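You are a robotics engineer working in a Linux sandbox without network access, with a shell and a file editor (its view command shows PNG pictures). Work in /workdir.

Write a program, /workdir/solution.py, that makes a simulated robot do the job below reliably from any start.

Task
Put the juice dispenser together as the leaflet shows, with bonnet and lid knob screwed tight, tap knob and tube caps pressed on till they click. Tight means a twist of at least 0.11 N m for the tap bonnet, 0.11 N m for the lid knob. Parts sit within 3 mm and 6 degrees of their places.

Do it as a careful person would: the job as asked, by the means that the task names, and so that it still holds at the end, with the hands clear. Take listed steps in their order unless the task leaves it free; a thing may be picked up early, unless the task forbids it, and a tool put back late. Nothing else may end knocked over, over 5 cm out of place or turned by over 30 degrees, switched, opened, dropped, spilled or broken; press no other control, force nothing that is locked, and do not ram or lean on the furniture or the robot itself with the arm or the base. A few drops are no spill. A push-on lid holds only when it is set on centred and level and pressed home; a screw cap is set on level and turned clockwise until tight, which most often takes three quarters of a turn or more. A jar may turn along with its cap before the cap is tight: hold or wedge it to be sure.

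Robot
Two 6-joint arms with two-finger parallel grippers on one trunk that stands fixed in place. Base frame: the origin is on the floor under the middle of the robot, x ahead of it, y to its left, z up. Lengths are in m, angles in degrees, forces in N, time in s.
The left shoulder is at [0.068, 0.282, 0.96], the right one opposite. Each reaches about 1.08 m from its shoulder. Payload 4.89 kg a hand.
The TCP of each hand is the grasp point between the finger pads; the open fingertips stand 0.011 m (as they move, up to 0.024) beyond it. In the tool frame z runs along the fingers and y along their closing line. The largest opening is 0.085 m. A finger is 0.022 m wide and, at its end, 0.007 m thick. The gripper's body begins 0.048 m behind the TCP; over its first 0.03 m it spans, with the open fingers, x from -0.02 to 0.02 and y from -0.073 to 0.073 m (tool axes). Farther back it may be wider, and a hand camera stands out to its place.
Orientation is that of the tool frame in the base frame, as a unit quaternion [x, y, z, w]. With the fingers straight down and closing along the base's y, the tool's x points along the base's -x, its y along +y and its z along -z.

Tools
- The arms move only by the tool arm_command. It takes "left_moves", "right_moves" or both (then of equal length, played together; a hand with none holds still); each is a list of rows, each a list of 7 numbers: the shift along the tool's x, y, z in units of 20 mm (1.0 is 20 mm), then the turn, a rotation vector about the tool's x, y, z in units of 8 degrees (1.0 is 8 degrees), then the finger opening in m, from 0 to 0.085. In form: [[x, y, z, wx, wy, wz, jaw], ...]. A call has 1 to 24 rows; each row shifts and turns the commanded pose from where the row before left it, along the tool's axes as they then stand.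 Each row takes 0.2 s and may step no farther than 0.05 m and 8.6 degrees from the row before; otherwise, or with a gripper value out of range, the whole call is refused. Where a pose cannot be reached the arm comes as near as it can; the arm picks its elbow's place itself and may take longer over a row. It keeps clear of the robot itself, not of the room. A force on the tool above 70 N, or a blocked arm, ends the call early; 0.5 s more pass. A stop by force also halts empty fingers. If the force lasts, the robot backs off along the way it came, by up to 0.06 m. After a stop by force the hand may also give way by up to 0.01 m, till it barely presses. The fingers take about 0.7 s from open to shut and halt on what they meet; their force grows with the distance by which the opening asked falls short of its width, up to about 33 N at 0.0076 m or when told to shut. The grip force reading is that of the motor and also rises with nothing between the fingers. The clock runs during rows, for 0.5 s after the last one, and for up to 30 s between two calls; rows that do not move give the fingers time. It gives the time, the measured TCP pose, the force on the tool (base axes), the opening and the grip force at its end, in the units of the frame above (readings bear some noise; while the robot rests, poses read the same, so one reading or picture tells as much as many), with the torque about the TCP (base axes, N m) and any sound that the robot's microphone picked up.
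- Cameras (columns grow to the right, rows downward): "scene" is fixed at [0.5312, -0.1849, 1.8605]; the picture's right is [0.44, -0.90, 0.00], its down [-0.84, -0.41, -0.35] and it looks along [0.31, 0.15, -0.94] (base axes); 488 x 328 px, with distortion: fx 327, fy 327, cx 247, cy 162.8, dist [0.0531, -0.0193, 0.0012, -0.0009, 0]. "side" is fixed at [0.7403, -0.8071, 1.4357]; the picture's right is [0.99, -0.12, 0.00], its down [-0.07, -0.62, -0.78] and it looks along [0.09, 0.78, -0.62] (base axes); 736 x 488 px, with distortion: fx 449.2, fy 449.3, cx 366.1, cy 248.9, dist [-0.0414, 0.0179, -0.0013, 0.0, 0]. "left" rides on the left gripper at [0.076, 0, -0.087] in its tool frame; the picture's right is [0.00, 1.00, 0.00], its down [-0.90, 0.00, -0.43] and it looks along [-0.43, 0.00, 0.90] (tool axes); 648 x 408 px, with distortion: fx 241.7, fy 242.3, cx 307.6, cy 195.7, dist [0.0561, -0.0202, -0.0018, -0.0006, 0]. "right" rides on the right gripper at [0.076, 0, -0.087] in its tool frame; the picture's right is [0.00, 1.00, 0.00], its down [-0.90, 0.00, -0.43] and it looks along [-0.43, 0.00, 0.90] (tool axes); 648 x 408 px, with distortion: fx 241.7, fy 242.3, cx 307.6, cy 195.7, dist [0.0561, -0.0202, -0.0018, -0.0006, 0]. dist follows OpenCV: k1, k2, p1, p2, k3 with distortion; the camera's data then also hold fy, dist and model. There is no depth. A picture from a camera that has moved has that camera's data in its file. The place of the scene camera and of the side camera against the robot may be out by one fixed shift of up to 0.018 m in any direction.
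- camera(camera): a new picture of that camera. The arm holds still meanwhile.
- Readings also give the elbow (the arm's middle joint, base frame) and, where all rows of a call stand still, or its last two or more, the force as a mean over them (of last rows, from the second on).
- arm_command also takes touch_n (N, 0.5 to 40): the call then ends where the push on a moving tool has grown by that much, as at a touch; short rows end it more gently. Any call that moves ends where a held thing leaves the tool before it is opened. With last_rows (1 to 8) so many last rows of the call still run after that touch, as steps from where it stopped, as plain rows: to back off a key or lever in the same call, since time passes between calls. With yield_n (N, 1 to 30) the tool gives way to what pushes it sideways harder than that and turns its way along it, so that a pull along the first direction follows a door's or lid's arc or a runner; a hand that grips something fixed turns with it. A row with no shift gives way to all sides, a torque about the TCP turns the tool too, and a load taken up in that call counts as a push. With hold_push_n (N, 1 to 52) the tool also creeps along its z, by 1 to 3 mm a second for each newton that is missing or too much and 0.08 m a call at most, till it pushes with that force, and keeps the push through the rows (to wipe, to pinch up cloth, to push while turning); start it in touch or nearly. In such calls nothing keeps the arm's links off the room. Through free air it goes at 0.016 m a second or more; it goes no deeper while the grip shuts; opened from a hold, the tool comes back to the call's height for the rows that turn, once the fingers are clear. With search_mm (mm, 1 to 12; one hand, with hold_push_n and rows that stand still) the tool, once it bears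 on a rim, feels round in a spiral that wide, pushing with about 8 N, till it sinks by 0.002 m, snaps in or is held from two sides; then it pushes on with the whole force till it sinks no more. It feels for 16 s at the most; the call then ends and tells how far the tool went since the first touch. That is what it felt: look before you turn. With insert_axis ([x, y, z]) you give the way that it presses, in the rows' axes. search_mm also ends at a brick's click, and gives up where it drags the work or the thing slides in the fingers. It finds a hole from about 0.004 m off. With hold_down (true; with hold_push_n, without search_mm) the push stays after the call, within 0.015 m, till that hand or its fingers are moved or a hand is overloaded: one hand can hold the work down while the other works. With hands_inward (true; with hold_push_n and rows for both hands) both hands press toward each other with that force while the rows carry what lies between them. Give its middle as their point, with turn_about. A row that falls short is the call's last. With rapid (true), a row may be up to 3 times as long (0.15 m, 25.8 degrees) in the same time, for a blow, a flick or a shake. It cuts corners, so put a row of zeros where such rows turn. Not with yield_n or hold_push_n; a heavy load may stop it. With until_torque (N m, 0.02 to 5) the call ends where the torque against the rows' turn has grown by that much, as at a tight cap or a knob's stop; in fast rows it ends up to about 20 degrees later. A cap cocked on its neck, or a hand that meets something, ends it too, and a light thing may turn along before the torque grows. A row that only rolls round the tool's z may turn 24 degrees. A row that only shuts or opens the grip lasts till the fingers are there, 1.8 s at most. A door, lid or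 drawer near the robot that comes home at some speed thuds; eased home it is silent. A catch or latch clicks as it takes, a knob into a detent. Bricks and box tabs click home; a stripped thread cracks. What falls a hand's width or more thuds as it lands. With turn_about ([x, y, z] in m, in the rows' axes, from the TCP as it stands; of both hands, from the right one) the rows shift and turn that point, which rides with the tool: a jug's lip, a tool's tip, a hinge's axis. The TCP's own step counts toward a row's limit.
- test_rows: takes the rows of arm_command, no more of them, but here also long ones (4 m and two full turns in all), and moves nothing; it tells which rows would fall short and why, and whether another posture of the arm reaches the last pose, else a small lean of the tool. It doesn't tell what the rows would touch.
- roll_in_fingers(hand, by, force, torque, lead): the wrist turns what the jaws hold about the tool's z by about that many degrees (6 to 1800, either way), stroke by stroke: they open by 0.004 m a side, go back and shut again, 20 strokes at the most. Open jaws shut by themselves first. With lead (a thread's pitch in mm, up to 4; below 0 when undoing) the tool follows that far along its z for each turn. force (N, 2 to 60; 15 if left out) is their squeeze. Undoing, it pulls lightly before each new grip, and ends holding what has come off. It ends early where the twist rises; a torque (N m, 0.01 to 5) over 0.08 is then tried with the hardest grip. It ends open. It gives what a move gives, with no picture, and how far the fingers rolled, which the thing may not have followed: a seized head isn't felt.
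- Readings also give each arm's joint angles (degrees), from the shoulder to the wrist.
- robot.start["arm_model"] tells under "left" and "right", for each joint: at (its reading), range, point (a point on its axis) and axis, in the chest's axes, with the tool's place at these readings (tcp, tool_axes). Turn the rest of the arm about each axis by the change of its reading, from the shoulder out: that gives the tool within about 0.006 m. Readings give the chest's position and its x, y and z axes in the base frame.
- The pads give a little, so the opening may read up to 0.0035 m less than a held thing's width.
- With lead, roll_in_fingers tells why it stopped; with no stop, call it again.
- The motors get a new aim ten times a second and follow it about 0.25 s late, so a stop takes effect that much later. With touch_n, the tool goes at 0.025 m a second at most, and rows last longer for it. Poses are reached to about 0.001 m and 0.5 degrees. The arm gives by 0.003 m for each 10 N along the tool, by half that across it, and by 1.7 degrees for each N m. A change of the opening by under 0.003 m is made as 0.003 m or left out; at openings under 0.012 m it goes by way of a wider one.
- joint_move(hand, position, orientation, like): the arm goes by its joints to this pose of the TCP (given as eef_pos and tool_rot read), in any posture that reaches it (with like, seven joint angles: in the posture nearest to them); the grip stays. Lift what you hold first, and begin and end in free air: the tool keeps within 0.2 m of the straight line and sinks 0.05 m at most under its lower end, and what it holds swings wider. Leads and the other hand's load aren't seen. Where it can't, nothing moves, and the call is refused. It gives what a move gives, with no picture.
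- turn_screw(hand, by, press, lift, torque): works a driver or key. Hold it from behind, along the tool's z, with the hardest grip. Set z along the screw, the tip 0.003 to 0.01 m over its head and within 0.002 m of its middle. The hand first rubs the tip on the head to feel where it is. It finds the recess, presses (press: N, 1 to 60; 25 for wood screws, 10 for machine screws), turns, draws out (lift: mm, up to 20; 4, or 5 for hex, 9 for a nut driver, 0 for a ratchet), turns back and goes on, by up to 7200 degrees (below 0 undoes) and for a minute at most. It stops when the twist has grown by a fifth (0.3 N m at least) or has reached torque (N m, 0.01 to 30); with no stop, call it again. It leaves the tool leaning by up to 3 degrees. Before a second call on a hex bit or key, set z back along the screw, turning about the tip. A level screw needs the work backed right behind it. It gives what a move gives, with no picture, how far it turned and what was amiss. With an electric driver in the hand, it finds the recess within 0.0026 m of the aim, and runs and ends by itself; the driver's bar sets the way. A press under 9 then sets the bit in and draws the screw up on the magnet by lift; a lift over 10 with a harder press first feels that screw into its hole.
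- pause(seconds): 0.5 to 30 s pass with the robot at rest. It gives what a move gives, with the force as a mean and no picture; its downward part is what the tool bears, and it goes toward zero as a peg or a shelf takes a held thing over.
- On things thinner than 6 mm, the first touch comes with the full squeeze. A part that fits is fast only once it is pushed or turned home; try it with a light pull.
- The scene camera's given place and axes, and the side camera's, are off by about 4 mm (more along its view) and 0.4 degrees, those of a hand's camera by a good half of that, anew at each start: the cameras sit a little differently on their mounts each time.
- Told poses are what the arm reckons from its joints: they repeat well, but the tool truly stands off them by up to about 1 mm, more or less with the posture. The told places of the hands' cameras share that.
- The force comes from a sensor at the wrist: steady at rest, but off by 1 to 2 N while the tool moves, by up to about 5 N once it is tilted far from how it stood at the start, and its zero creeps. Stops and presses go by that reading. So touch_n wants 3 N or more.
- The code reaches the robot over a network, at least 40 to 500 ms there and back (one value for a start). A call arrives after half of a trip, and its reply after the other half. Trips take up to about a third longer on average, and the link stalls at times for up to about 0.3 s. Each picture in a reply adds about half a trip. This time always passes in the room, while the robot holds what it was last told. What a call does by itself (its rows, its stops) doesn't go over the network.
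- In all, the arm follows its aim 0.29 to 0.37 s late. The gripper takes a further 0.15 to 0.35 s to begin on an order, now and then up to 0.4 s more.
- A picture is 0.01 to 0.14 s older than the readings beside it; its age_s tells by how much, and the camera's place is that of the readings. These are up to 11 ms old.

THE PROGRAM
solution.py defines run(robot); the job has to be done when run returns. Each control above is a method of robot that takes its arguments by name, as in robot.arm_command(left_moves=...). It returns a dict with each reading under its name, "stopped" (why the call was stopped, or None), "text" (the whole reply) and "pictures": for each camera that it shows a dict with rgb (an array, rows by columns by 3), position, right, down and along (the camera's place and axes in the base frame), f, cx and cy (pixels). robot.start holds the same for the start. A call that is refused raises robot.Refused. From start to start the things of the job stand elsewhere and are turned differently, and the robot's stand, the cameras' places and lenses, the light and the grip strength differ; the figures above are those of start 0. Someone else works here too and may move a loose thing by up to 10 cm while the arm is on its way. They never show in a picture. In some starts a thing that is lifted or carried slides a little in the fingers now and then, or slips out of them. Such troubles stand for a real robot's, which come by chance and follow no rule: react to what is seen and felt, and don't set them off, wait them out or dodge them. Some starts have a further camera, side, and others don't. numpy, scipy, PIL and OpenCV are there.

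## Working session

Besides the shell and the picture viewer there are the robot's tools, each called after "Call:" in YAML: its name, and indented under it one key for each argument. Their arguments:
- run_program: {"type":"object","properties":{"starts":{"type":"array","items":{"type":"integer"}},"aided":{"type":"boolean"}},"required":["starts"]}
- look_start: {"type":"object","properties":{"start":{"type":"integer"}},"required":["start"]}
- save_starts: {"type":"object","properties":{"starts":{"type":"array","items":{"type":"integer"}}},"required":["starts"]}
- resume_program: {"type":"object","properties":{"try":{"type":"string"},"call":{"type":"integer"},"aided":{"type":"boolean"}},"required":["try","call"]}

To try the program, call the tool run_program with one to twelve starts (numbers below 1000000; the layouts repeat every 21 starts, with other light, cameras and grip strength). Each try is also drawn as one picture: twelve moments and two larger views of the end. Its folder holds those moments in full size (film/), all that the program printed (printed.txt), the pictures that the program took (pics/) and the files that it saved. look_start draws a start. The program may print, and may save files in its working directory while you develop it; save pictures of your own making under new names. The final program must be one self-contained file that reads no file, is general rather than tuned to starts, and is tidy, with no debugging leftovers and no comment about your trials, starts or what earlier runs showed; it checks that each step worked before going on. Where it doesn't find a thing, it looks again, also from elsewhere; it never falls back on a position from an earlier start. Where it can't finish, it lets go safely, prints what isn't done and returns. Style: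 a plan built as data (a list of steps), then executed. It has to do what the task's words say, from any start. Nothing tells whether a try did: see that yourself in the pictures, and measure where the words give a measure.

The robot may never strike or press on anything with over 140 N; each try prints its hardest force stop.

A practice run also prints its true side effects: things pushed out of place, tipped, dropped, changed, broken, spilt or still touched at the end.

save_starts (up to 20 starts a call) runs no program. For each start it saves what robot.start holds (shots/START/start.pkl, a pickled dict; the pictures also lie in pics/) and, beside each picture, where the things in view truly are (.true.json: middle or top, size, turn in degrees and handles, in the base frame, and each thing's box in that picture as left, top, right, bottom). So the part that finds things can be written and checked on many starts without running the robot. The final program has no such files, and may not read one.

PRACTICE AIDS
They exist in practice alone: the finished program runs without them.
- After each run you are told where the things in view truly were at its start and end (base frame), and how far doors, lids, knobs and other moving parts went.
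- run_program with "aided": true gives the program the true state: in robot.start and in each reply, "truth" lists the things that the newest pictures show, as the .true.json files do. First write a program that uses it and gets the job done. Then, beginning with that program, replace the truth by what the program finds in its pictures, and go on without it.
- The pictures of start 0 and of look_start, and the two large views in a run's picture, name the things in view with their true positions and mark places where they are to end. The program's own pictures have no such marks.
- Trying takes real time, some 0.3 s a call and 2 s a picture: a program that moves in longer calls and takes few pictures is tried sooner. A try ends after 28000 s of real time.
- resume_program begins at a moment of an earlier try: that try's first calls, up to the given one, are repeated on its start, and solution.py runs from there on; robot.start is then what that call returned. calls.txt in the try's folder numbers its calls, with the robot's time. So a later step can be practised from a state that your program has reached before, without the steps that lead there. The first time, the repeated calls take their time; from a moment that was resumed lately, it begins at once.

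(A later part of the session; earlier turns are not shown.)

View /workdir/v/scenes0.png

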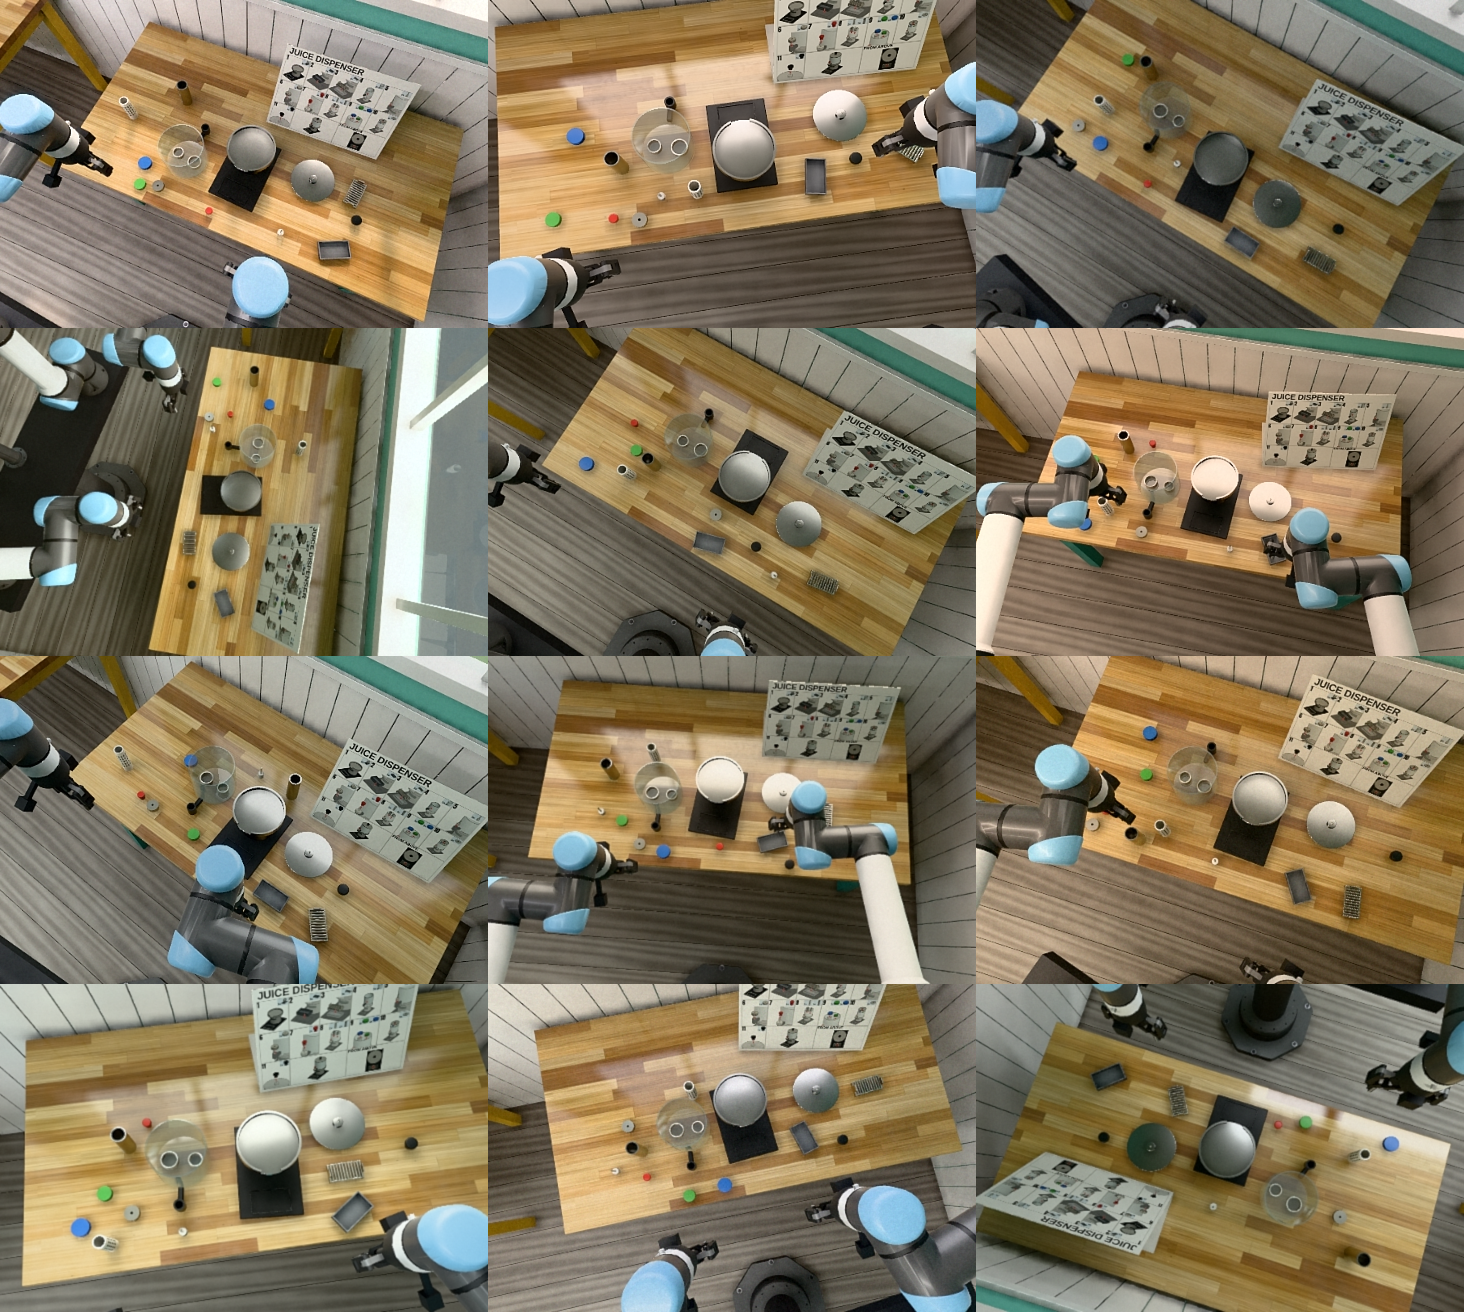

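View /workdir/v/scenes1.png

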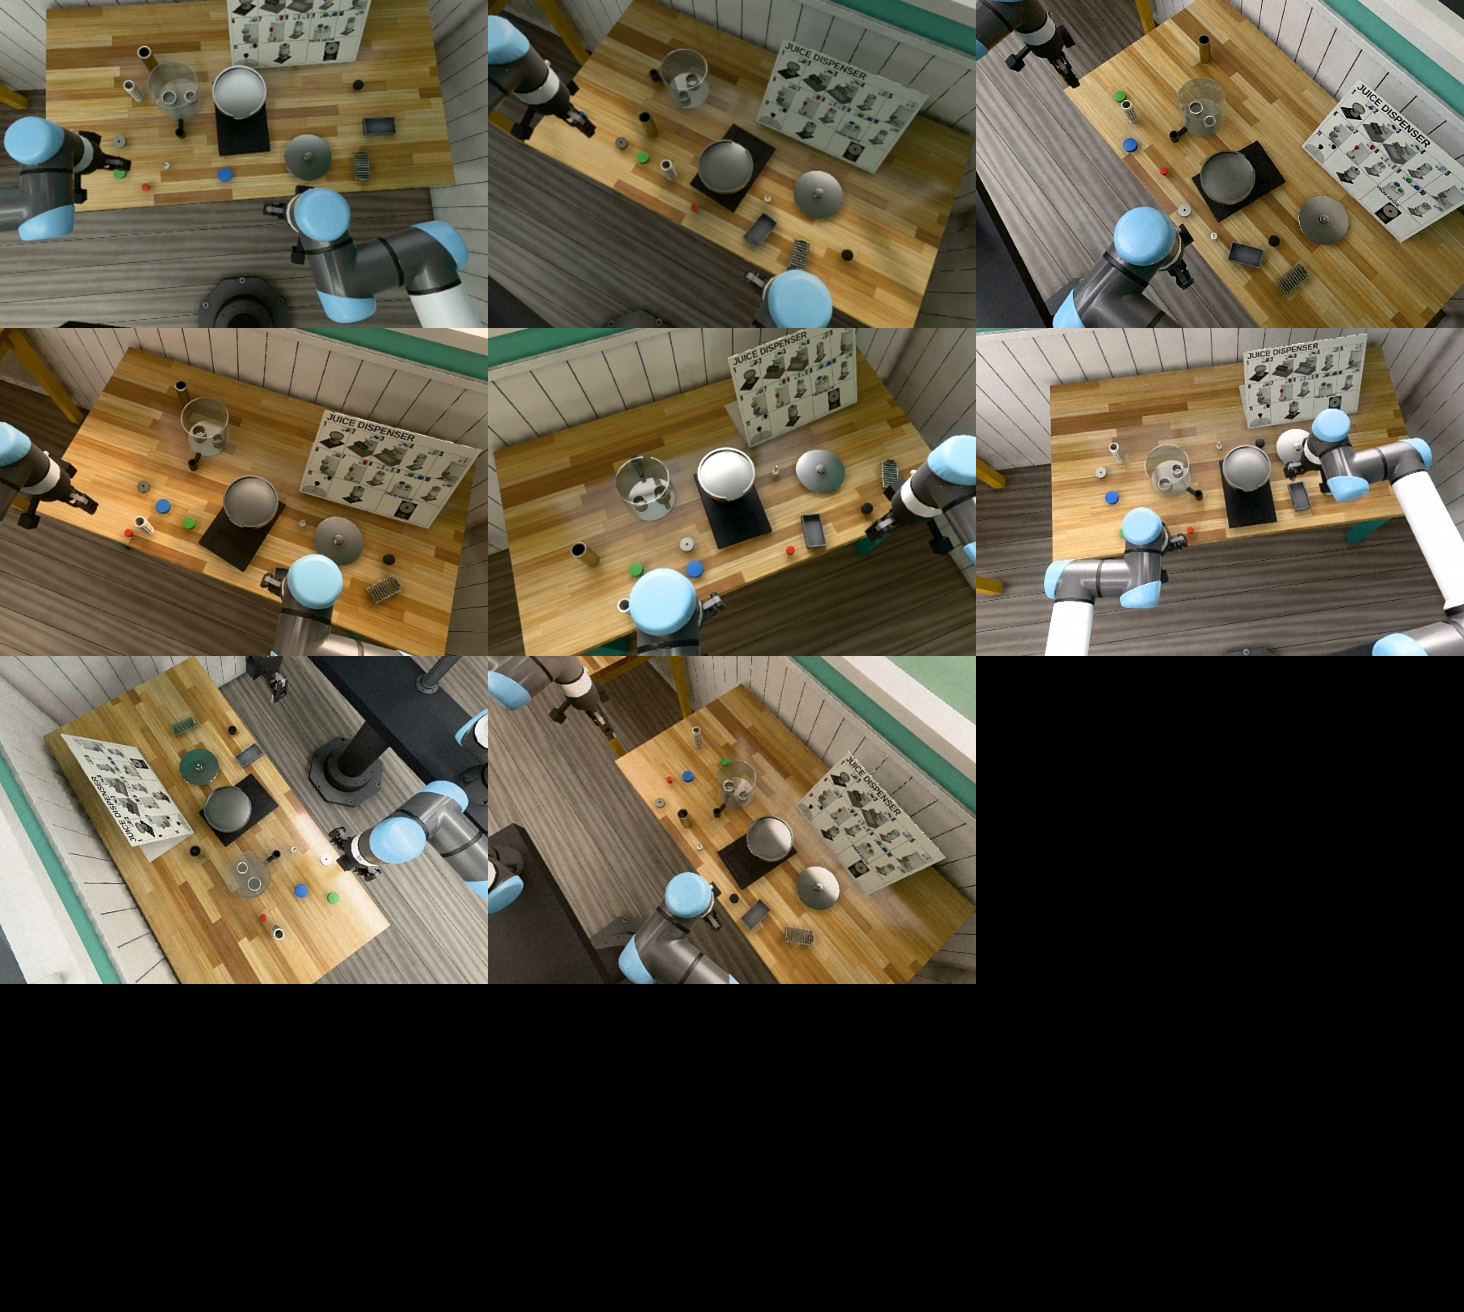

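View /workdir/v/leaf.png

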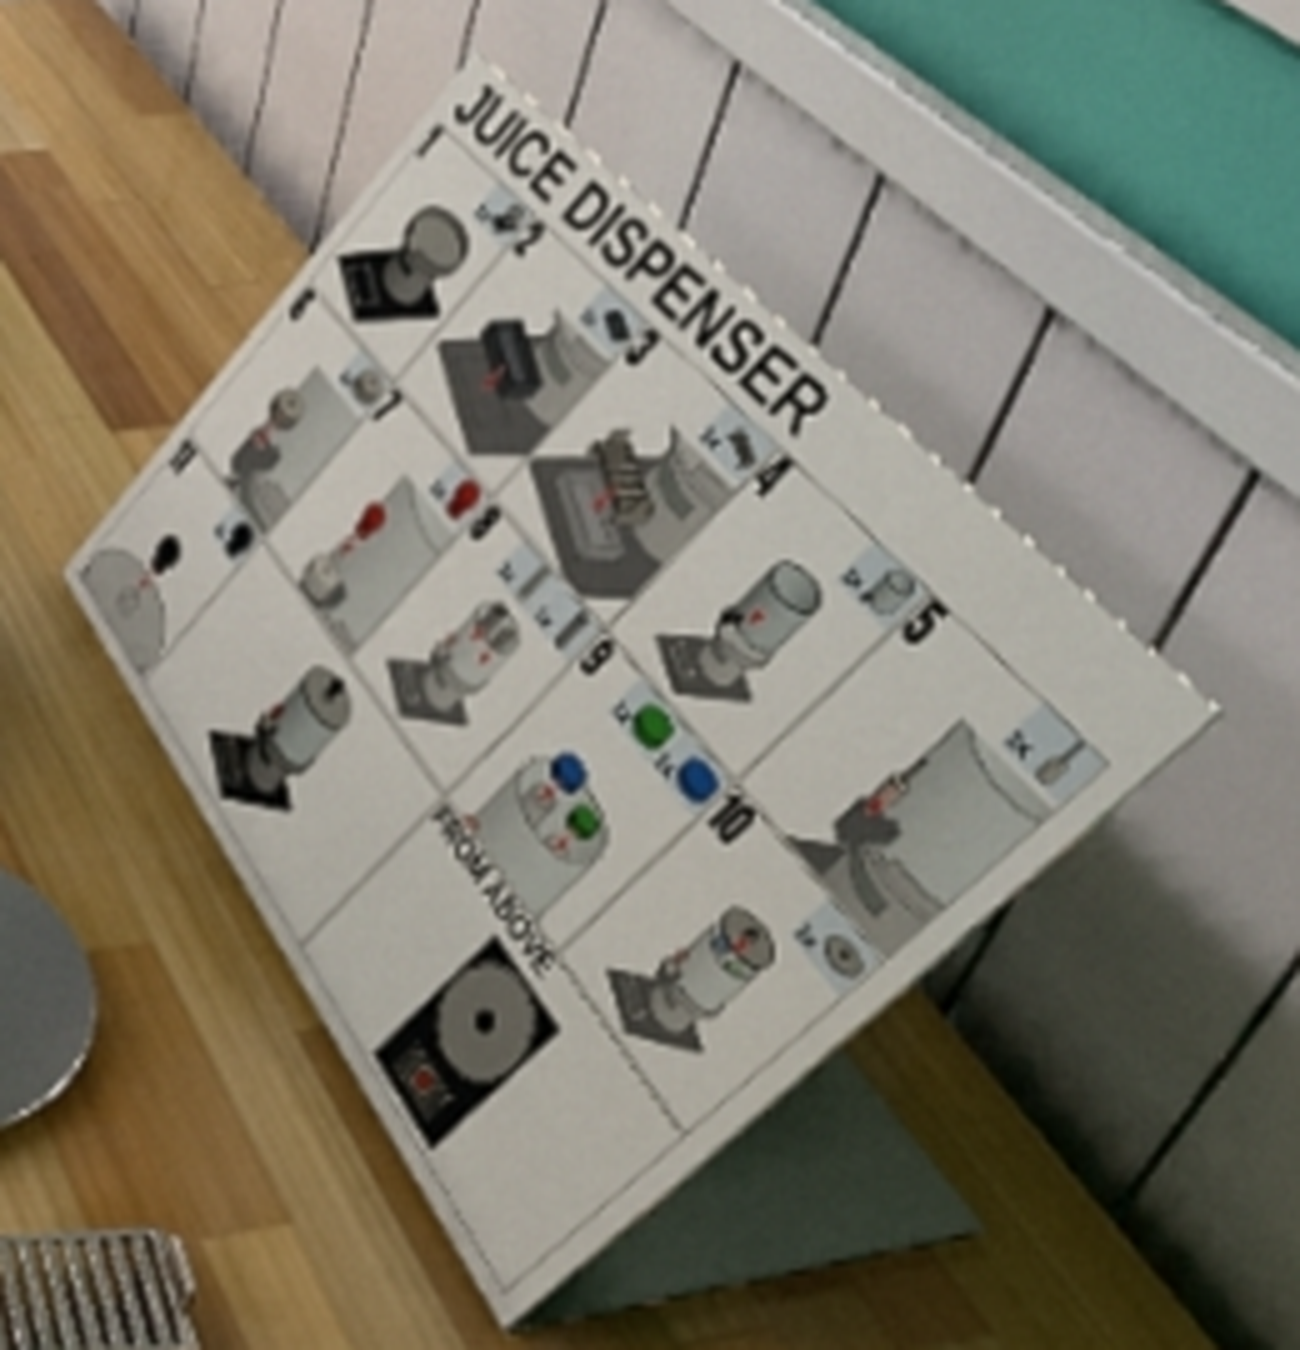

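```bash
cd /workdir && python3 - <<'E'
import json,pickle,numpy as np
from collections import defaultdict
D=defaultdict(list)
for i in range(20):
    t=json.load(open(f'shots/{i}/pics/000_scene.true.json'))['things']
    d=pickle.load(open(f'shots/{i}/start.pkl','rb'))
    for x in t: D[x['name']].append(x['centre'][:2]+x['size']+x['foot_top_z']+[x['tilt']])
    p=d['pictures']
    print(i,list(p),d['left_eef_pos'],d['right_eef_pos'],d['chest position'],p['scene']['position'],p['scene']['f'],p['left']['f'],p['left']['rgb'].shape, p['left']['cx'],p['right']['cx'])
for k,v in D.items():
    v=np.array(v);print(k,len(v),v.min(0),v.max(0))
E
```

```text
0 ['scene', 'right', 'left', 'side'] [0.6023, 0.3174, 1.0327] [0.5257, -0.1948, 1.0969] [0.0001, -0.0003, 0.9602] [ 0.5312 -0.1849  1.8605] 327.0 241.7 (408, 648, 3) 307.6 307.6
1 ['scene', 'right', 'left', 'side'] [0.5431, 0.1386, 1.1085] [0.5796, -0.5193, 1.0986] [-0.0001, -0.0001, 0.9602] [ 0.468  -0.1292  1.9466] 437.5 241.7 (408, 648, 3) 307.6 307.6
2 ['scene', 'right', 'left', 'side'] [0.5424, 0.5272, 1.0372] [0.4734, 0.0279, 1.1077] [0.0001, 0.0, 0.96] [0.6749 0.1121 1.9617] 377.6 241.7 (408, 648, 3) 307.6 307.6
3 ['scene', 'right', 'left', 'side'] [0.546, 0.3475, 1.085] [0.5524, -0.0938, 1.0735] [-0.0, -0.0001, 0.9598] [ 0.9386 -0.116   2.2477] 359.3 241.7 (408, 648, 3) 307.6 307.6
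4 ['scene', 'right', 'left', 'side'] [0.6007, 0.4506, 1.0595] [0.5429, -0.1401, 1.0906] [0.0, 0.0, 0.96] [ 0.7239 -0.0548  1.9736] 358.4 241.7 (408, 648, 3) 307.6 307.6
5 ['scene', 'right', 'left', 'side'] [0.6003, 0.4026, 1.0883] [0.5442, -0.1332, 1.0979] [0.0, 0.0001, 0.9599] [ 0.2473 -0.023   2.231 ] 437.5 241.7 (408, 648, 3) 307.6 307.6
6 ['scene', 'right', 'left', 'side'] [0.5533, 0.2697, 1.085] [0.533, -0.174, 1.0279] [-0.0001, 0.0001, 0.9598] [ 0.4216 -0.2938  1.88  ] 366.9 241.7 (408, 648, 3) 307.6 307.6
7 ['scene', 'right', 'left', 'side'] [0.524, 0.1981, 1.1206] [0.6262, -0.2933, 1.0358] [-0.0001, -0.0001, 0.96] [ 0.3347 -0.1129  2.2518] 437.5 241.7 (408, 648, 3) 307.6 307.6
8 ['scene', 'right', 'left', 'side'] [0.5933, 0.5404, 1.0437] [0.4729, 0.0331, 1.0974] [0.0001, 0.0, 0.9602] [0.5402 0.1998 1.9027] 369.2 241.7 (408, 648, 3) 307.6 307.6
9 ['scene', 'right', 'left', 'side'] [0.5639, 0.3214, 1.058] [0.5399, -0.1478, 1.0933] [-0.0, -0.0001, 0.96] [0.585  0.1164 1.9086] 437.5 241.7 (408, 648, 3) 307.6 307.6
10 ['scene', 'right', 'left', 'side'] [0.5345, 0.1686, 1.1256] [0.5335, -0.1709, 1.1098] [0.0001, 0.0001, 0.9599] [0.6322 0.019  1.871 ] 340.5 241.7 (408, 648, 3) 307.6 307.6
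11 ['scene', 'right', 'left', 'side'] [0.6189, 0.3641, 1.1287] [0.6355, -0.2332, 1.032] [0.0, -0.0002, 0.9601] [0.9273 0.0878 1.928 ] 375.5 241.7 (408, 648, 3) 307.6 307.6
12 ['scene', 'right', 'left', 'side'] [0.6179, 0.413, 1.0321] [0.5589, -0.0464, 1.0706] [0.0002, -0.0, 0.9599] [0.5493 0.0698 1.8611] 342.0 241.7 (408, 648, 3) 307.6 307.6
13 ['scene', 'right', 'left', 'side'] [0.6188, 0.3053, 1.122] [0.5585, -0.2644, 1.1018] [-0.0001, -0.0001, 0.96] [ 0.5409 -0.1821  1.8637] 360.4 241.7 (408, 648, 3) 307.6 307.6
14 ['scene', 'right', 'left', 'side'] [0.5762, 0.4387, 1.0786] [0.5502, -0.1072, 1.122] [0.0001, -0.0001, 0.96] [ 0.5992 -0.2355  1.9058] 371.3 241.7 (408, 648, 3) 307.6 307.6
15 ['scene', 'right', 'left', 'side'] [0.6061, 0.3502, 1.0783] [0.6133, -0.1877, 1.0682] [0.0, -0.0003, 0.9601] [ 0.5025 -0.1349  1.8926] 372.7 241.7 (408, 648, 3) 307.6 307.6
16 ['scene', 'right', 'left', 'side'] [0.5551, 0.0781, 1.0846] [0.5273, -0.3772, 1.0706] [-0.0001, 0.0001, 0.9599] [0.4445 0.0494 1.8434] 386.3 241.7 (408, 648, 3) 307.6 307.6
17 ['scene', 'right', 'left', 'side'] [0.5383, 0.1565, 1.0886] [0.6468, -0.2846, 1.0987] [-0.0, -0.0001, 0.9598] [0.2847 0.0509 2.2373] 437.5 241.7 (408, 648, 3) 307.6 307.6
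18 ['scene', 'right', 'left', 'side'] [0.6924, 0.2989, 1.0491] [0.588, -0.1965, 1.1149] [0.0001, 0.0001, 0.96] [0.9617 0.2045 1.8484] 295.9 241.7 (408, 648, 3) 307.6 307.6
19 ['scene', 'right', 'left', 'side'] [0.6147, 0.4417, 1.1087] [0.5413, -0.1455, 1.023] [-0.0, 0.0002, 0.96] [ 0.5749 -0.232   1.8271] 289.0 241.7 (408, 648, 3) 307.6 307.6
juice dispenser stand 20 [ 0.752 -0.258  0.17   0.257  0.126  0.74   0.866  0.   ] [0.951 0.257 0.17  0.257 0.126 0.74  0.866 0.   ]
drip pan 20 [ 0.62  -0.419  0.1    0.056  0.02   0.74   0.76   0.   ] [0.909 0.029 0.1   0.056 0.02  0.74  0.76  0.   ]
drip grate 20 [ 0.611 -0.685  0.093  0.049  0.031  0.74   0.771  0.   ] [ 0.941 -0.102  0.093  0.049  0.031  0.74   0.771  0.   ]
juice tank 20 [ 0.772 -0.073  0.15   0.215  0.135  0.74   0.875  0.   ] [1.022 0.481 0.15  0.215 0.135 0.74  0.875 0.   ]
tap plunger 20 [ 0.622 -0.344  0.02   0.02   0.058  0.74   0.798  0.   ] [1.013 0.389 0.02  0.02  0.058 0.74  0.798 0.   ]
ice tube 20 [ 0.571 -0.127  0.04   0.04   0.112  0.74   0.852  0.   ] [1.124 0.662 0.04  0.04  0.112 0.74  0.852 0.   ]
fruit infuser 20 [ 0.635 -0.097  0.032  0.032  0.112  0.74   0.852  0.   ] [1.011 0.632 0.032 0.032 0.112 0.74  0.852 0.   ]
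tank lid 20 [ 0.75  -0.553  0.154  0.154  0.038  0.74   0.778  0.   ] [0.976 0.037 0.154 0.154 0.038 0.74  0.778 0.   ]
tap bonnet 20 [0.532 0.002 0.04  0.04  0.016 0.74  0.756 0.   ] [0.953 0.677 0.04  0.04  0.016 0.74  0.756 0.   ]
tap knob 20 [ 0.587 -0.249  0.025  0.025  0.026  0.74   0.766  0.   ] [1.071 0.666 0.025 0.025 0.026 0.74  0.766 0.   ]
ice tube cap 20 [0.603 0.015 0.047 0.047 0.015 0.74  0.755 0.   ] [0.961 0.702 0.047 0.047 0.015 0.74  0.755 0.   ]
fruit infuser cap 20 [0.564 0.082 0.039 0.039 0.015 0.74  0.755 0.   ] [0.952 0.705 0.039 0.039 0.015 0.74  0.755 0.   ]
lid knob 20 [ 0.565 -0.54   0.034  0.034  0.029  0.74   0.769  0.   ] [ 1.011 -0.12   0.034  0.034  0.029  0.74   0.769  0.   ]
```

Call:
look_start:
  start: 20

```text
clock: 0.0
left_eef_pos: [0.5114, 0.2296, 1.1151]
left_tool_rot: [0.0, 1.0, 0.0, 0.001]
left_contact_force: [0.0, 0.0, 0.0]
left_torque: [0.0, 0.0, 0.0]
left_gripper_width: 0.0852
left_grasp_force: 0.0
left_joint angles: [7.0, -2.7, 0.0, 96.8, 94.1, 90.0, 7.0]
left_elbow: [0.0388, 0.4162, 1.3851]
right_eef_pos: [0.5268, -0.1912, 1.1206]
right_tool_rot: [0.0, 1.0, 0.0, -0.001]
right_contact_force: [0.0, 0.0, 0.0]
right_torque: [0.0, 0.0, 0.0]
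right_gripper_width: 0.0852
right_grasp_force: 0.1
right_joint angles: [11.2, 1.5, 0.0, 91.7, 93.2, 90.0, 11.2]
right_elbow: [0.0702, -0.411, 1.3849]
chest position: [-0.0002, -0.0001, 0.9602]
chest axes: [[1.0, -0.0004, 0.0], [0.0004, 1.0, 0.0], [0.0, 0.0, 1.0]]
pictures: runs/002_start20/pics/000_scene.png, runs/002_start20/pics/000_right.png, runs/002_start20/pics/000_left.png, runs/002_start20/pics/000_side.png
```

```bash
cd /workdir && cat > geo.py <<'E'
import numpy as np, cv2, json
from scipy.spatial.transform import Rotation as Rot
def K(p): return np.array([[p['f'],0,p['cx']],[0,p.get('fy',p['f']),p['cy']],[0,0,1.]])
def axes(p): return np.array([p['right'],p['down'],p['along']],float).T
def rays(p,uv):
    uv=np.asarray(uv,float).reshape(-1,1,2)
    n=cv2.undistortPoints(uv,K(p),np.array(p.get('dist',[0]*5),float)).reshape(-1,2)
    d=np.c_[n,np.ones(len(n))]@axes(p).T
    return d/np.linalg.norm(d,axis=1)[:,None]
def proj(p,X):
    X=(np.asarray(X,float).reshape(-1,3)-np.array(p['position']))@axes(p)
    return cv2.projectPoints(X,np.zeros(3),np.zeros(3),K(p),np.array(p.get('dist',[0]*5),float))[0].reshape(-1,2)
def tri(obs):
    A=np.zeros((3,3));b=np.zeros(3)
    for p,uv in obs:
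        d=rays(p,uv)[0];M=np.eye(3)-np.outer(d,d);A+=M;b+=M@np.array(p['position'])
    return np.linalg.solve(A,b)
def onplane(p,uv,z):
    d=rays(p,uv);o=np.array(p['position']);return o+d*((z-o[2])/d[:,2])[:,None]
def load(path):
    p=json.load(open(path[:-4]+'.json'));p['rgb']=cv2.imread(path)[:,:,::-1].copy();return p
E
python3 - <<'E'
from geo import *
a=load('shots/0/pics/000_side.png');b=load('shots/0/pics/000_scene.png')
for u,v in [((545,152),(287,43)),((694,282),(418,84)),((551.6,405),(384,159)),((463.6,255),(264,120))]:
    print(tri([(a,u),(b,v)]))
E
```

```text
[1.23119983 0.01782383 1.00814649]
[ 1.26947159 -0.39800494  1.00372281]
[ 1.10268581 -0.4334151   0.78394017]
[1.08695365 0.01560156 0.73823223]
```

```bash
cd /workdir && cat > lib0.py <<'E'
import numpy as np, cv2, json, pickle
from scipy.spatial.transform import Rotation as Rot
def down(yaw=0.0):
    return Rot.from_euler('z',yaw,degrees=True).as_matrix()@np.diag([-1.,1,-1])
CAMP=np.array([0.076,0,-0.087]); CAMR=np.array([[0,1,0],[-0.9022,0,-0.4313],[-0.4313,0,0.9022]]).T
class Hand:
    def __init__(s,robot,name):
        s.r=robot;s.n=name;s.jaw=0.085;s.upd(robot.start)
    def upd(s,o):
        s.o=o;s.p=np.array(o[s.n+'_eef_pos']);s.R=Rot.from_quat(o[s.n+'_tool_rot']).as_matrix()
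        s.F=np.array(o[s.n+'_contact_force']);s.T=np.array(o[s.n+'_torque']);s.w=o[s.n+'_gripper_width']
        return o
    def rows(s,p,R,step=0.04,turn=8.0):
        p=np.asarray(p,float);rv=Rot.from_matrix(s.R.T@R).as_rotvec()
        n=int(max(1,np.ceil(np.linalg.norm(p-s.p)/step),np.ceil(np.degrees(np.linalg.norm(rv))/turn)))
        out=[];Rk=s.R
        for k in range(n):
            out.append(list(Rk.T@(p-s.p)/n/0.02)+list(np.degrees(rv)/n/8)+[s.jaw])
            Rk=Rk@Rot.from_rotvec(rv/n).as_matrix()
        return out
    def cmd(s,rows,**kw):
        return s.upd(s.r.arm_command(**{s.n+'_moves':[[float(v) for v in r] for r in rows]},**kw))
    def go(s,p,R=None,step=0.04,**kw):
        R=s.R if R is None else R
        rows=s.rows(p,R,step)
        for i in range(0,len(rows),24):
            o=s.cmd(rows[i:i+24],**kw)
            if o['stopped']: print('STOP',o['stopped']);break
        return o
    def cam_to(s,c,Rc):
        R=Rc@CAMR.T
        return s.go(np.array(c)-R@CAMP,R)
    def look(s):
        return s.r.camera(camera=s.n)
def truth(o): return {t['name']:t for t in o['truth']}
E
cat lib0.py > solution.py; cat >> solution.py <<'E'
def run(robot):
    print(robot.start.keys()); print(robot.start['truth'])
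    print([a for a in dir(robot)])
    H=Hand(robot,'right')
    al=np.array([0.82,0,-0.57]);al/=np.linalg.norm(al);ri=np.array([0,1.,0]);dn=np.cross(al,ri)
    Rc=np.array([ri,dn,al]).T
    o=H.go([0.8,-0.2,1.1]); print(o['text'], o.keys(), o['pictures'].keys())
    for c,d in [((1.17,-0.2,0.89),0.26),((1.21,-0.10,0.94),0.165),((1.22,-0.21,0.94),0.165),((1.23,-0.32,0.94),0.165),((1.19,-0.32,0.885),0.165),((1.18,-0.21,0.885),0.165),((1.17,-0.10,0.885),0.165),((1.145,-0.12,0.85),0.165),((1.15,-0.25,0.85),0.165)]:
        o=H.cam_to(np.array(c)-d*al,Rc); print(H.p,o['stopped'],o['pictures'].keys())
        o=H.look()
    print(o['text'],o.keys())
E
```

```text
(no output)
```

Call:
run_program:
  starts: [0]
  aided: true

```text
start 0: the program ran to its end; ended at 14 s after 19 calls; force stops 0; side effects: none; picture: runs/003_start0/film.png
truly, at the start (base frame, m): juice dispenser stand middle [0.852, -0.007, 0.803], turned -89.0 degrees; drip pan middle [0.733, -0.386, 0.75], turned 119.0 degrees; drip grate middle [0.941, -0.382, 0.756], turned -4.0 degrees; juice tank middle [0.83, 0.199, 0.807], turned 85.0 degrees; tap plunger middle [0.706, -0.208, 0.769], turned 74.0 degrees; ice tube middle [1.006, 0.322, 0.796], turned 8.0 degrees; fruit infuser middle [0.862, 0.47, 0.796], turned 44.0 degrees; tank lid middle [0.922, -0.235, 0.759], turned -65.0 degrees; tap bonnet middle [0.665, 0.24, 0.748], turned 170.0 degrees; tap knob middle [0.664, 0.038, 0.753], turned 99.0 degrees; ice tube cap middle [0.717, 0.328, 0.747], turned -77.0 degrees; fruit infuser cap middle [0.643, 0.301, 0.747], turned -76.0 degrees; lid knob middle [0.854, -0.417, 0.754], turned 80.0 degrees
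truly, at the end (base frame, m): juice dispenser stand middle [0.852, -0.007, 0.803], turned -89.0 degrees; drip pan middle [0.733, -0.386, 0.75], turned 119.0 degrees; drip grate middle [0.941, -0.382, 0.756], turned -4.0 degrees; juice tank middle [0.83, 0.199, 0.807], turned 85.0 degrees; tap plunger middle [0.706, -0.208, 0.769], turned 74.0 degrees; ice tube middle [1.006, 0.322, 0.796], turned 8.0 degrees; fruit infuser middle [0.862, 0.47, 0.796], turned 44.0 degrees; tank lid middle [0.922, -0.235, 0.759], turned -65.0 degrees; tap bonnet middle [0.665, 0.24, 0.748], turned 170.0 degrees; tap knob middle [0.664, 0.038, 0.753], turned 99.0 degrees; ice tube cap middle [0.717, 0.328, 0.747], turned -77.0 degrees; fruit infuser cap middle [0.643, 0.301, 0.747], turned -76.0 degrees; lid knob middle [0.854, -0.417, 0.754], turned 80.0 degrees; juice dispenser leaflet middle [1.174, -0.191, 0.873], turned -85.0 degrees
}, {'name': 'fruit infuser cap', 'centre': [0.643, 0.301, 0.747], 'size': [0.039, 0.039, 0.015], 'yaw': -76.0, 'tilt': 0, 'foot_top_z': [0.74, 0.755]}, {'name': 'lid knob', 'centre': [0.854, -0.417, 0.754], 'size': [0.034, 0.034, 0.029], 'yaw': 80.0, 'tilt': 0, 'foot_top_z': [0.74, 0.769]}]
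['Refused', '__class__', '__copy__', '__deepcopy__', '__delattr__', '__dict__', '__dir__', '__doc__', '__eq__', '__firstlineno__', '__format__', '__ge__', '__getattr__', '__getattribute__', '__getstate__', '__gt__', '__hash__', '__init__', '__init_subclass__', '__le__', '__lt__', '__module__', '__ne__', '__new__', '__reduce__', '__reduce_ex__', '__repr__', '__setattr__', '__sizeof__', '__static_attributes__', '__str__', '__subclasshook__', '__weakref__', '_answer', '_n', 'start']
clock: 2.1
left_eef_pos: [0.602, 0.3175, 1.033]
left_tool_rot: [0.001, 1.0, 0.0, 0.001]
left_contact_force: [-0.4, 0.0, 0.2]
left_torque: [-0.02, -0.04, 0.0]
left_gripper_width: 0.0852
left_grasp_force: 0.1
left_joint angles: [-3.3, 7.8, 0.0, 98.0, 105.9, 90.0, -3.4]
left_elbow: [0.118, 0.416, 1.3811]
right_eef_pos: [0.8003, -0.1992, 1.1]
right_tool_rot: [0.0, 1.0, -0.001, -0.001]
right_contact_force: [-0.3, 0.9, -0.6]
right_torque: [-0.12, -0.06, 0.0]
right_gripper_width: 0.0852
right_grasp_force: 0.1
right_joint angles: [6.6, 40.1, 0.0, 41.7, 81.6, 90.1, 6.6]
right_elbow: [0.331, -0.381, 1.2851]
right joints allow a turn about the tool's z of: [160.0, -180.0]
chest position: [-0.0001, -0.0002, 0.9602]
chest axes: [[1.0, 0.0, 0.0003], [0.0, 1.0, -0.0001], [-0.0003, 0.0001, 1.0]] dict_keys(['stopped', 'text', 'clock', 'left_eef_pos', 'left_tool_rot', 'left_contact_force', 'left_torque', 'left_gripper_width', 'left_grasp_force', 'left_joint angles', 'left_elbow', 'right_eef_pos', 'right_tool_rot', 'right_contact_force', 'right_torque', 'right_gripper_width', 'right_grasp_force', 'right_joint angles', 'right_elbow', "right joints allow a turn about the tool's z of", 'chest position', 'chest axes', 'truth', 'pictures']) dict_keys([])
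[ 1.0145 -0.2007  1.0185] None dict_keys([])
[ 1.016  -0.1996  1.0187] None dict_keys([])
[ 1.0173 -0.2     1.0181] None dict_keys([])
[ 1.019  -0.2018  1.0171] None dict_keys([])
[ 1.0248 -0.2094  1.0126] None dict_keys([])
[ 1.0262 -0.2098  1.0097] None dict_keys([])
[ 1.0276 -0.2077  1.009 ] None dict_keys([])
[ 1.0291 -0.2051  1.0048] None dict_keys([])
[ 1.0345 -0.2095  0.9963] None dict_keys([])
taken dict_keys(['stopped', 'text', 'taken', 'truth', 'pictures'])
```

Call:
save_starts:
  starts: [20,21,22,23,24,25,26,27,28,29,30,31,32,33,34,35,36,37,38,39]

```text
shots/20: start.pkl, pics/000_scene.true.json, pics/000_right.true.json, pics/000_left.true.json, pics/000_side.true.json
shots/21: start.pkl, pics/000_scene.true.json, pics/000_right.true.json, pics/000_left.true.json, pics/000_side.true.json
shots/22: start.pkl, pics/000_scene.true.json, pics/000_right.true.json, pics/000_left.true.json, pics/000_side.true.json
shots/23: start.pkl, pics/000_scene.true.json, pics/000_right.true.json, pics/000_left.true.json, pics/000_side.true.json
shots/24: start.pkl, pics/000_scene.true.json, pics/000_right.true.json, pics/000_left.true.json, pics/000_side.true.json
shots/25: start.pkl, pics/000_scene.true.json, pics/000_right.true.json, pics/000_left.true.json, pics/000_side.true.json
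shots/26: start.pkl, pics/000_scene.true.json, pics/000_right.true.json, pics/000_left.true.json, pics/000_side.true.json
shots/27: start.pkl, pics/000_scene.true.json, pics/000_right.true.json, pics/000_left.true.json, pics/000_side.true.json
shots/28: start.pkl, pics/000_scene.true.json, pics/000_right.true.json, pics/000_left.true.json, pics/000_side.true.json
shots/29: start.pkl, pics/000_scene.true.json, pics/000_right.true.json, pics/000_left.true.json, pics/000_side.true.json
shots/30: start.pkl, pics/000_scene.true.json, pics/000_right.true.json, pics/000_left.true.json, pics/000_side.true.json
shots/31: start.pkl, pics/000_scene.true.json, pics/000_right.true.json, pics/000_left.true.json, pics/000_side.true.json
shots/32: start.pkl, pics/000_scene.true.json, pics/000_right.true.json, pics/000_left.true.json, pics/000_side.true.json
shots/33: start.pkl, pics/000_scene.true.json, pics/000_right.true.json, pics/000_left.true.json, pics/000_side.true.json
shots/34: start.pkl, pics/000_scene.true.json, pics/000_right.true.json, pics/000_left.true.json, pics/000_side.true.json
shots/35: start.pkl, pics/000_scene.true.json, pics/000_right.true.json, pics/000_left.true.json, pics/000_side.true.json
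shots/36: start.pkl, pics/000_scene.true.json, pics/000_right.true.json, pics/000_left.true.json, pics/000_side.true.json
shots/37: start.pkl, pics/000_scene.true.json, pics/000_right.true.json, pics/000_left.true.json, pics/000_side.true.json
shots/38: start.pkl, pics/000_scene.true.json, pics/000_right.true.json, pics/000_left.true.json, pics/000_side.true.json
shots/39: start.pkl, pics/000_scene.true.json, pics/000_right.true.json, pics/000_left.true.json, pics/000_side.true.json
```

```bash
cd /workdir && cat runs/003_start0/calls.txt | cut -c1-200 | head; ls runs/003_start0 runs/003_start0/pics; python3 - <<'E'
import json,pickle,numpy as np
B=np.array([[0.06,0.42],[0.06,-0.42]])
def r(p): return np.linalg.norm(B-np.array(p[:2]),axis=1)
for i in list(range(25)):
    t={x['name']:x for x in json.load(open(f'shots/{i}/pics/000_scene.true.json'))['things']}
    s=t['juice dispenser stand'];a=np.radians(s['yaw']);f=np.array([np.sin(a),-np.cos(a)])
    c=np.array(s['centre'][:2]);bowl=c-0.0435*f;tap=bowl+0.124*f
    print(i,s['centre'][:2],s['yaw'],'bowl',r(bowl).round(2),'tap',r(tap).round(2),' '.join('%s %.2f%s'%(''.join(w[:2] for w in k.split()),r(v['centre']).min(),'LR'[r(v['centre']).argmin()]) for k,v in t.items() if 'stand' not in k and r(v['centre']).min()>0.85))
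E
```

```text
1 2.1 s arm_command
2 4.4 s arm_command
3 4.5 s camera
4 5.8 s arm_command
5 5.9 s camera
6 6.9 s arm_command
7 7.1 s camera
8 8.2 s arm_command
9 8.3 s camera
10 9.3 s arm_command
runs/003_start0:
calls.txt
film
film.png
pics
printed.txt
solution.py

runs/003_start0/pics:
000_left.json
000_left.png
000_right.json
000_right.png
000_scene.json
000_scene.png
000_side.json
000_side.png
003_right.json
003_right.png
006_right.json
006_right.png
008_right.json
008_right.png
010_right.json
010_right.png
012_right.json
012_right.png
014_right.json
014_right.png
017_right.json
017_right.png
019_right.json
019_right.png
021_right.json
021_right.png
0 [0.852, -0.007] -89.0 bowl [0.94 0.93] tap [0.83 0.82] drgr 0.88R ictu 0.95L tali 0.88R
1 [0.778, -0.258] 78.0 bowl [0.95 0.7 ] tap [1.06 0.81] juta 0.88R ictuca 0.93L
2 [0.774, 0.222] -74.0 bowl [0.78 1.  ] tap [0.67 0.89] ictu 0.85L tali 0.88L frinca 0.86L likn 0.87R
3 [0.795, 0.14] -73.0 bowl [0.82 0.96] tap [0.72 0.85] drpa 0.86R frin 0.95L tali 0.88R
4 [0.951, 0.032] 92.0 bowl [0.93 0.96] tap [1.05 1.07] juta 0.91L tali 0.85R
5 [0.787, 0.143] -91.0 bowl [0.82 0.95] tap [0.7  0.86] ictu 0.87L takn 0.90L
6 [0.8, -0.079] -96.0 bowl [0.93 0.85] tap [0.82 0.75] juta 0.86L tapl 1.04L ictu 0.99R ictuca 0.89L
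7 [0.814, -0.083] -105.0 bowl [0.95 0.86] tap [0.83 0.77] ictu 0.89L frin 0.98L
8 [0.814, 0.257] -79.0 bowl [0.81 1.05] tap [0.7  0.95] tali 0.95L ictuca 0.87L likn 0.92R
9 [0.83, -0.052] -107.0 bowl [0.95 0.89] tap [0.83 0.8 ] juta 0.88L ictu 0.98L takn 1.03L frinca 0.86L
10 [0.837, -0.068] -92.0 bowl [0.96 0.89] tap [0.85 0.78] frin 0.98L tabo 0.88L
11 [0.78, 0.061] -88.0 bowl [0.84 0.9 ] tap [0.73 0.8 ] tapl 0.99L ictu 0.93L tali 0.86R likn 0.85R
12 [0.86, 0.119] -77.0 bowl [0.89 1.01] tap [0.79 0.89] ictu 0.93L likn 0.97R
13 [0.833, 0.023] 91.0 bowl [0.83 0.85] tap [0.94 0.96] juta 0.92L tali 0.86R
14 [0.836, 0.025] 86.0 bowl [0.83 0.86] tap [0.95 0.96] ictu 0.95L tali 0.94R
15 [0.8, 0.017] -98.0 bowl [0.88 0.89] tap [0.77 0.8 ] juta 0.96L tapl 0.85R ictu 1.06L
16 [0.858, -0.177] -100.0 bowl [1.04 0.87] tap [0.93 0.76] juta 1.04L ictu 0.85L tabo 0.85L
17 [0.752, -0.157] -97.0 bowl [0.94 0.78] tap [0.83 0.67] juta 0.86L tapl 0.93R frin 0.94L tabo 0.90L likn 0.87R
18 [0.803, -0.042] -88.0 bowl [0.91 0.87] tap [0.81 0.76] juta 0.86L ictu 1.04L frin 0.89L takn 0.91L
19 [0.804, -0.085] -95.0 bowl [0.94 0.85] tap [0.83 0.75] frin 0.85L frinca 0.90L
20 [0.85, -0.102] -97.0 bowl [0.99 0.89] tap [0.88 0.78] juta 0.95L
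21 [0.852, -0.007] -89.0 bowl [0.94 0.93] tap [0.83 0.82] drgr 0.88R ictu 0.95L tali 0.88R
22 [0.778, -0.258] 78.0 bowl [0.95 0.7 ] tap [1.06 0.81] juta 0.88R ictuca 0.93L
23 [0.774, 0.222] -74.0 bowl [0.78 1.  ] tap [0.67 0.89] ictu 0.85L tali 0.88L frinca 0.86L likn 0.87R
24 [0.795, 0.14] -73.0 bowl [0.82 0.96] tap [0.72 0.85] drpa 0.86R frin 0.95L tali 0.88R
```

```bash
cd /workdir && python3 -c "
from PIL import Image
Image.open('runs/003_start0/pics/021_right.png').rotate(180).resize((1944,1224),Image.LANCZOS).crop((200,0,1800,1224)).save('v/a.png')"
```

```text
(no output)
```

View /workdir/v/a.png

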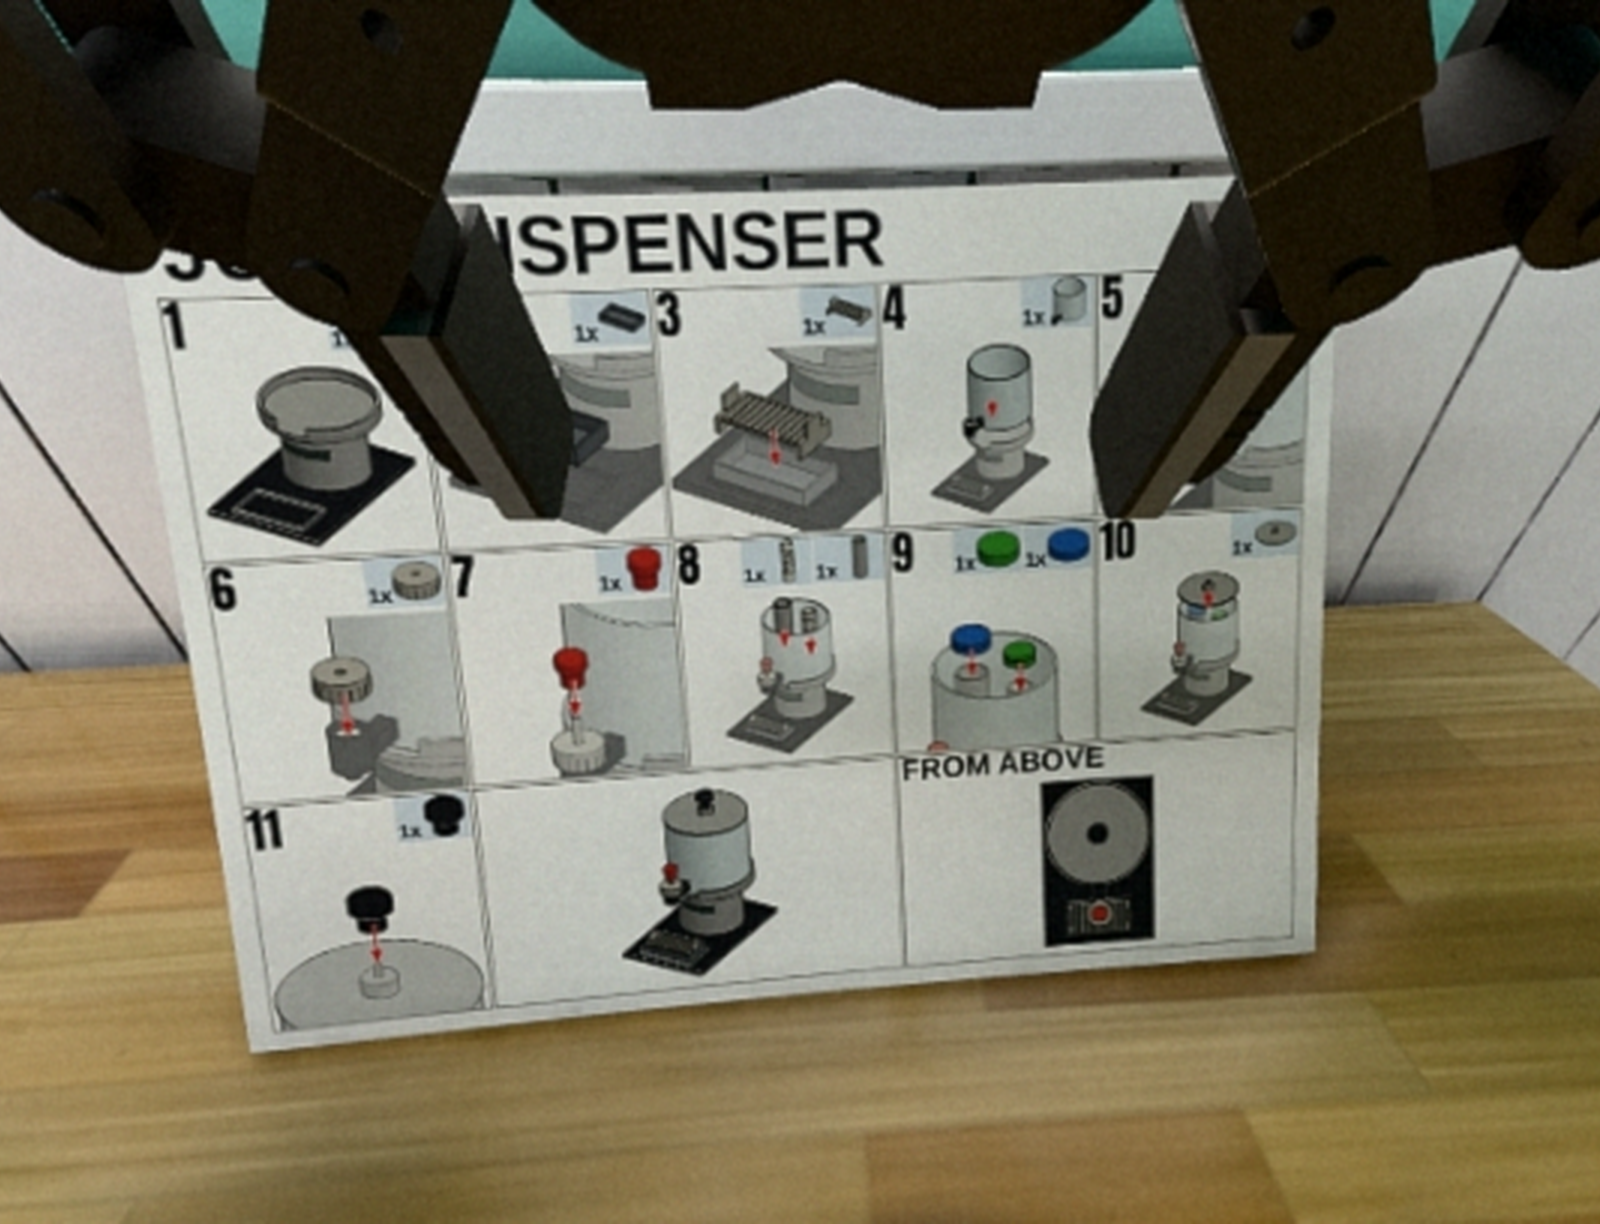

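```bash
cd /workdir && python3 - <<'E'
import pickle,numpy as np
from scipy.spatial.transform import Rotation as Rot
np.set_printoptions(precision=4,suppress=True)
for s in (0,5):
  d=pickle.load(open(f'shots/{s}/start.pkl','rb'))
  for h in ('left','right'):
    m=d['arm_model'][h]
    P=np.array(m['point']);A=np.array(m['axis']);t=np.array(m['tcp']);R=np.array(m['tool_axes'])
    # to zero configuration
    for j in range(7):
        if np.linalg.norm(A[j])<.5: continue
        Q=Rot.from_rotvec(-np.radians(m['at'][j])*A[j]).as_matrix()
        for k in range(j+1,7): P[k]=P[j]+Q@(P[k]-P[j]);A[k]=Q@A[k]
        t=P[j]+Q@(t-P[j]);R=(Q@R.T).T
    print(h);print(np.c_[P,A]);print(t);print(R)
E
```

```text
left
[[ 0.06    0.42    0.      0.      0.     -1.    ]
 [ 0.06    0.282   0.      0.0001  1.      0.    ]
 [ 0.06    0.282   0.      0.      0.      0.    ]
 [ 0.06    0.413   0.425   0.0001  1.      0.    ]
 [ 0.06    0.413   0.817  -0.0001 -1.      0.    ]
 [ 0.0599  0.286   0.817   1.     -0.0001  0.0002]
 [ 0.1599  0.186   0.8171  0.0001  1.     -0.0001]]
[0.1599 0.044  0.8171]
[[-1.      0.0001 -0.0001]
 [ 0.0001 -0.0001 -1.    ]
 [-0.0001 -1.      0.0001]]
right
[[ 0.06   -0.42    0.      0.      0.      1.    ]
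 [ 0.06   -0.282   0.     -0.      1.      0.    ]
 [ 0.06   -0.282   0.      0.      0.      0.    ]
 [ 0.06   -0.413   0.425  -0.      1.     -0.    ]
 [ 0.0601 -0.413   0.817   0.     -1.      0.    ]
 [ 0.0601 -0.286   0.817  -1.     -0.     -0.    ]
 [ 0.1601 -0.1861  0.8171 -0.      1.      0.0001]]
[ 0.1601 -0.044   0.8171]
[[-1.     -0.     -0.    ]
 [-0.     -0.0001  1.    ]
 [-0.      1.      0.0001]]
left
[[ 0.06    0.42    0.      0.      0.     -1.    ]
 [ 0.06    0.282   0.     -0.0001  1.      0.    ]
 [ 0.06    0.282   0.      0.      0.      0.    ]
 [ 0.0599  0.413   0.425  -0.0001  1.     -0.    ]
 [ 0.0599  0.413   0.817   0.0001 -1.      0.    ]
 [ 0.0599  0.286   0.817   1.      0.0001 -0.    ]
 [ 0.1599  0.186   0.817  -0.0001  1.      0.0001]]
[0.16   0.0439 0.817 ]
[[-1.     -0.0001 -0.    ]
 [ 0.      0.0001 -1.    ]
 [ 0.0001 -1.     -0.0001]]
right
[[ 0.06   -0.42    0.      0.      0.      1.    ]
 [ 0.06   -0.282   0.      0.      1.      0.    ]
 [ 0.06   -0.282   0.      0.      0.      0.    ]
 [ 0.06   -0.4131  0.425   0.      1.      0.    ]
 [ 0.0602 -0.413   0.817  -0.     -1.      0.    ]
 [ 0.0602 -0.286   0.817  -1.      0.      0.0002]
 [ 0.1602 -0.186   0.817   0.0001  1.     -0.0001]]
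[ 0.1602 -0.044   0.817 ]
[[-1.      0.0001  0.0001]
 [ 0.0001  0.0001  1.    ]
 [ 0.0001  1.     -0.0001]]
```

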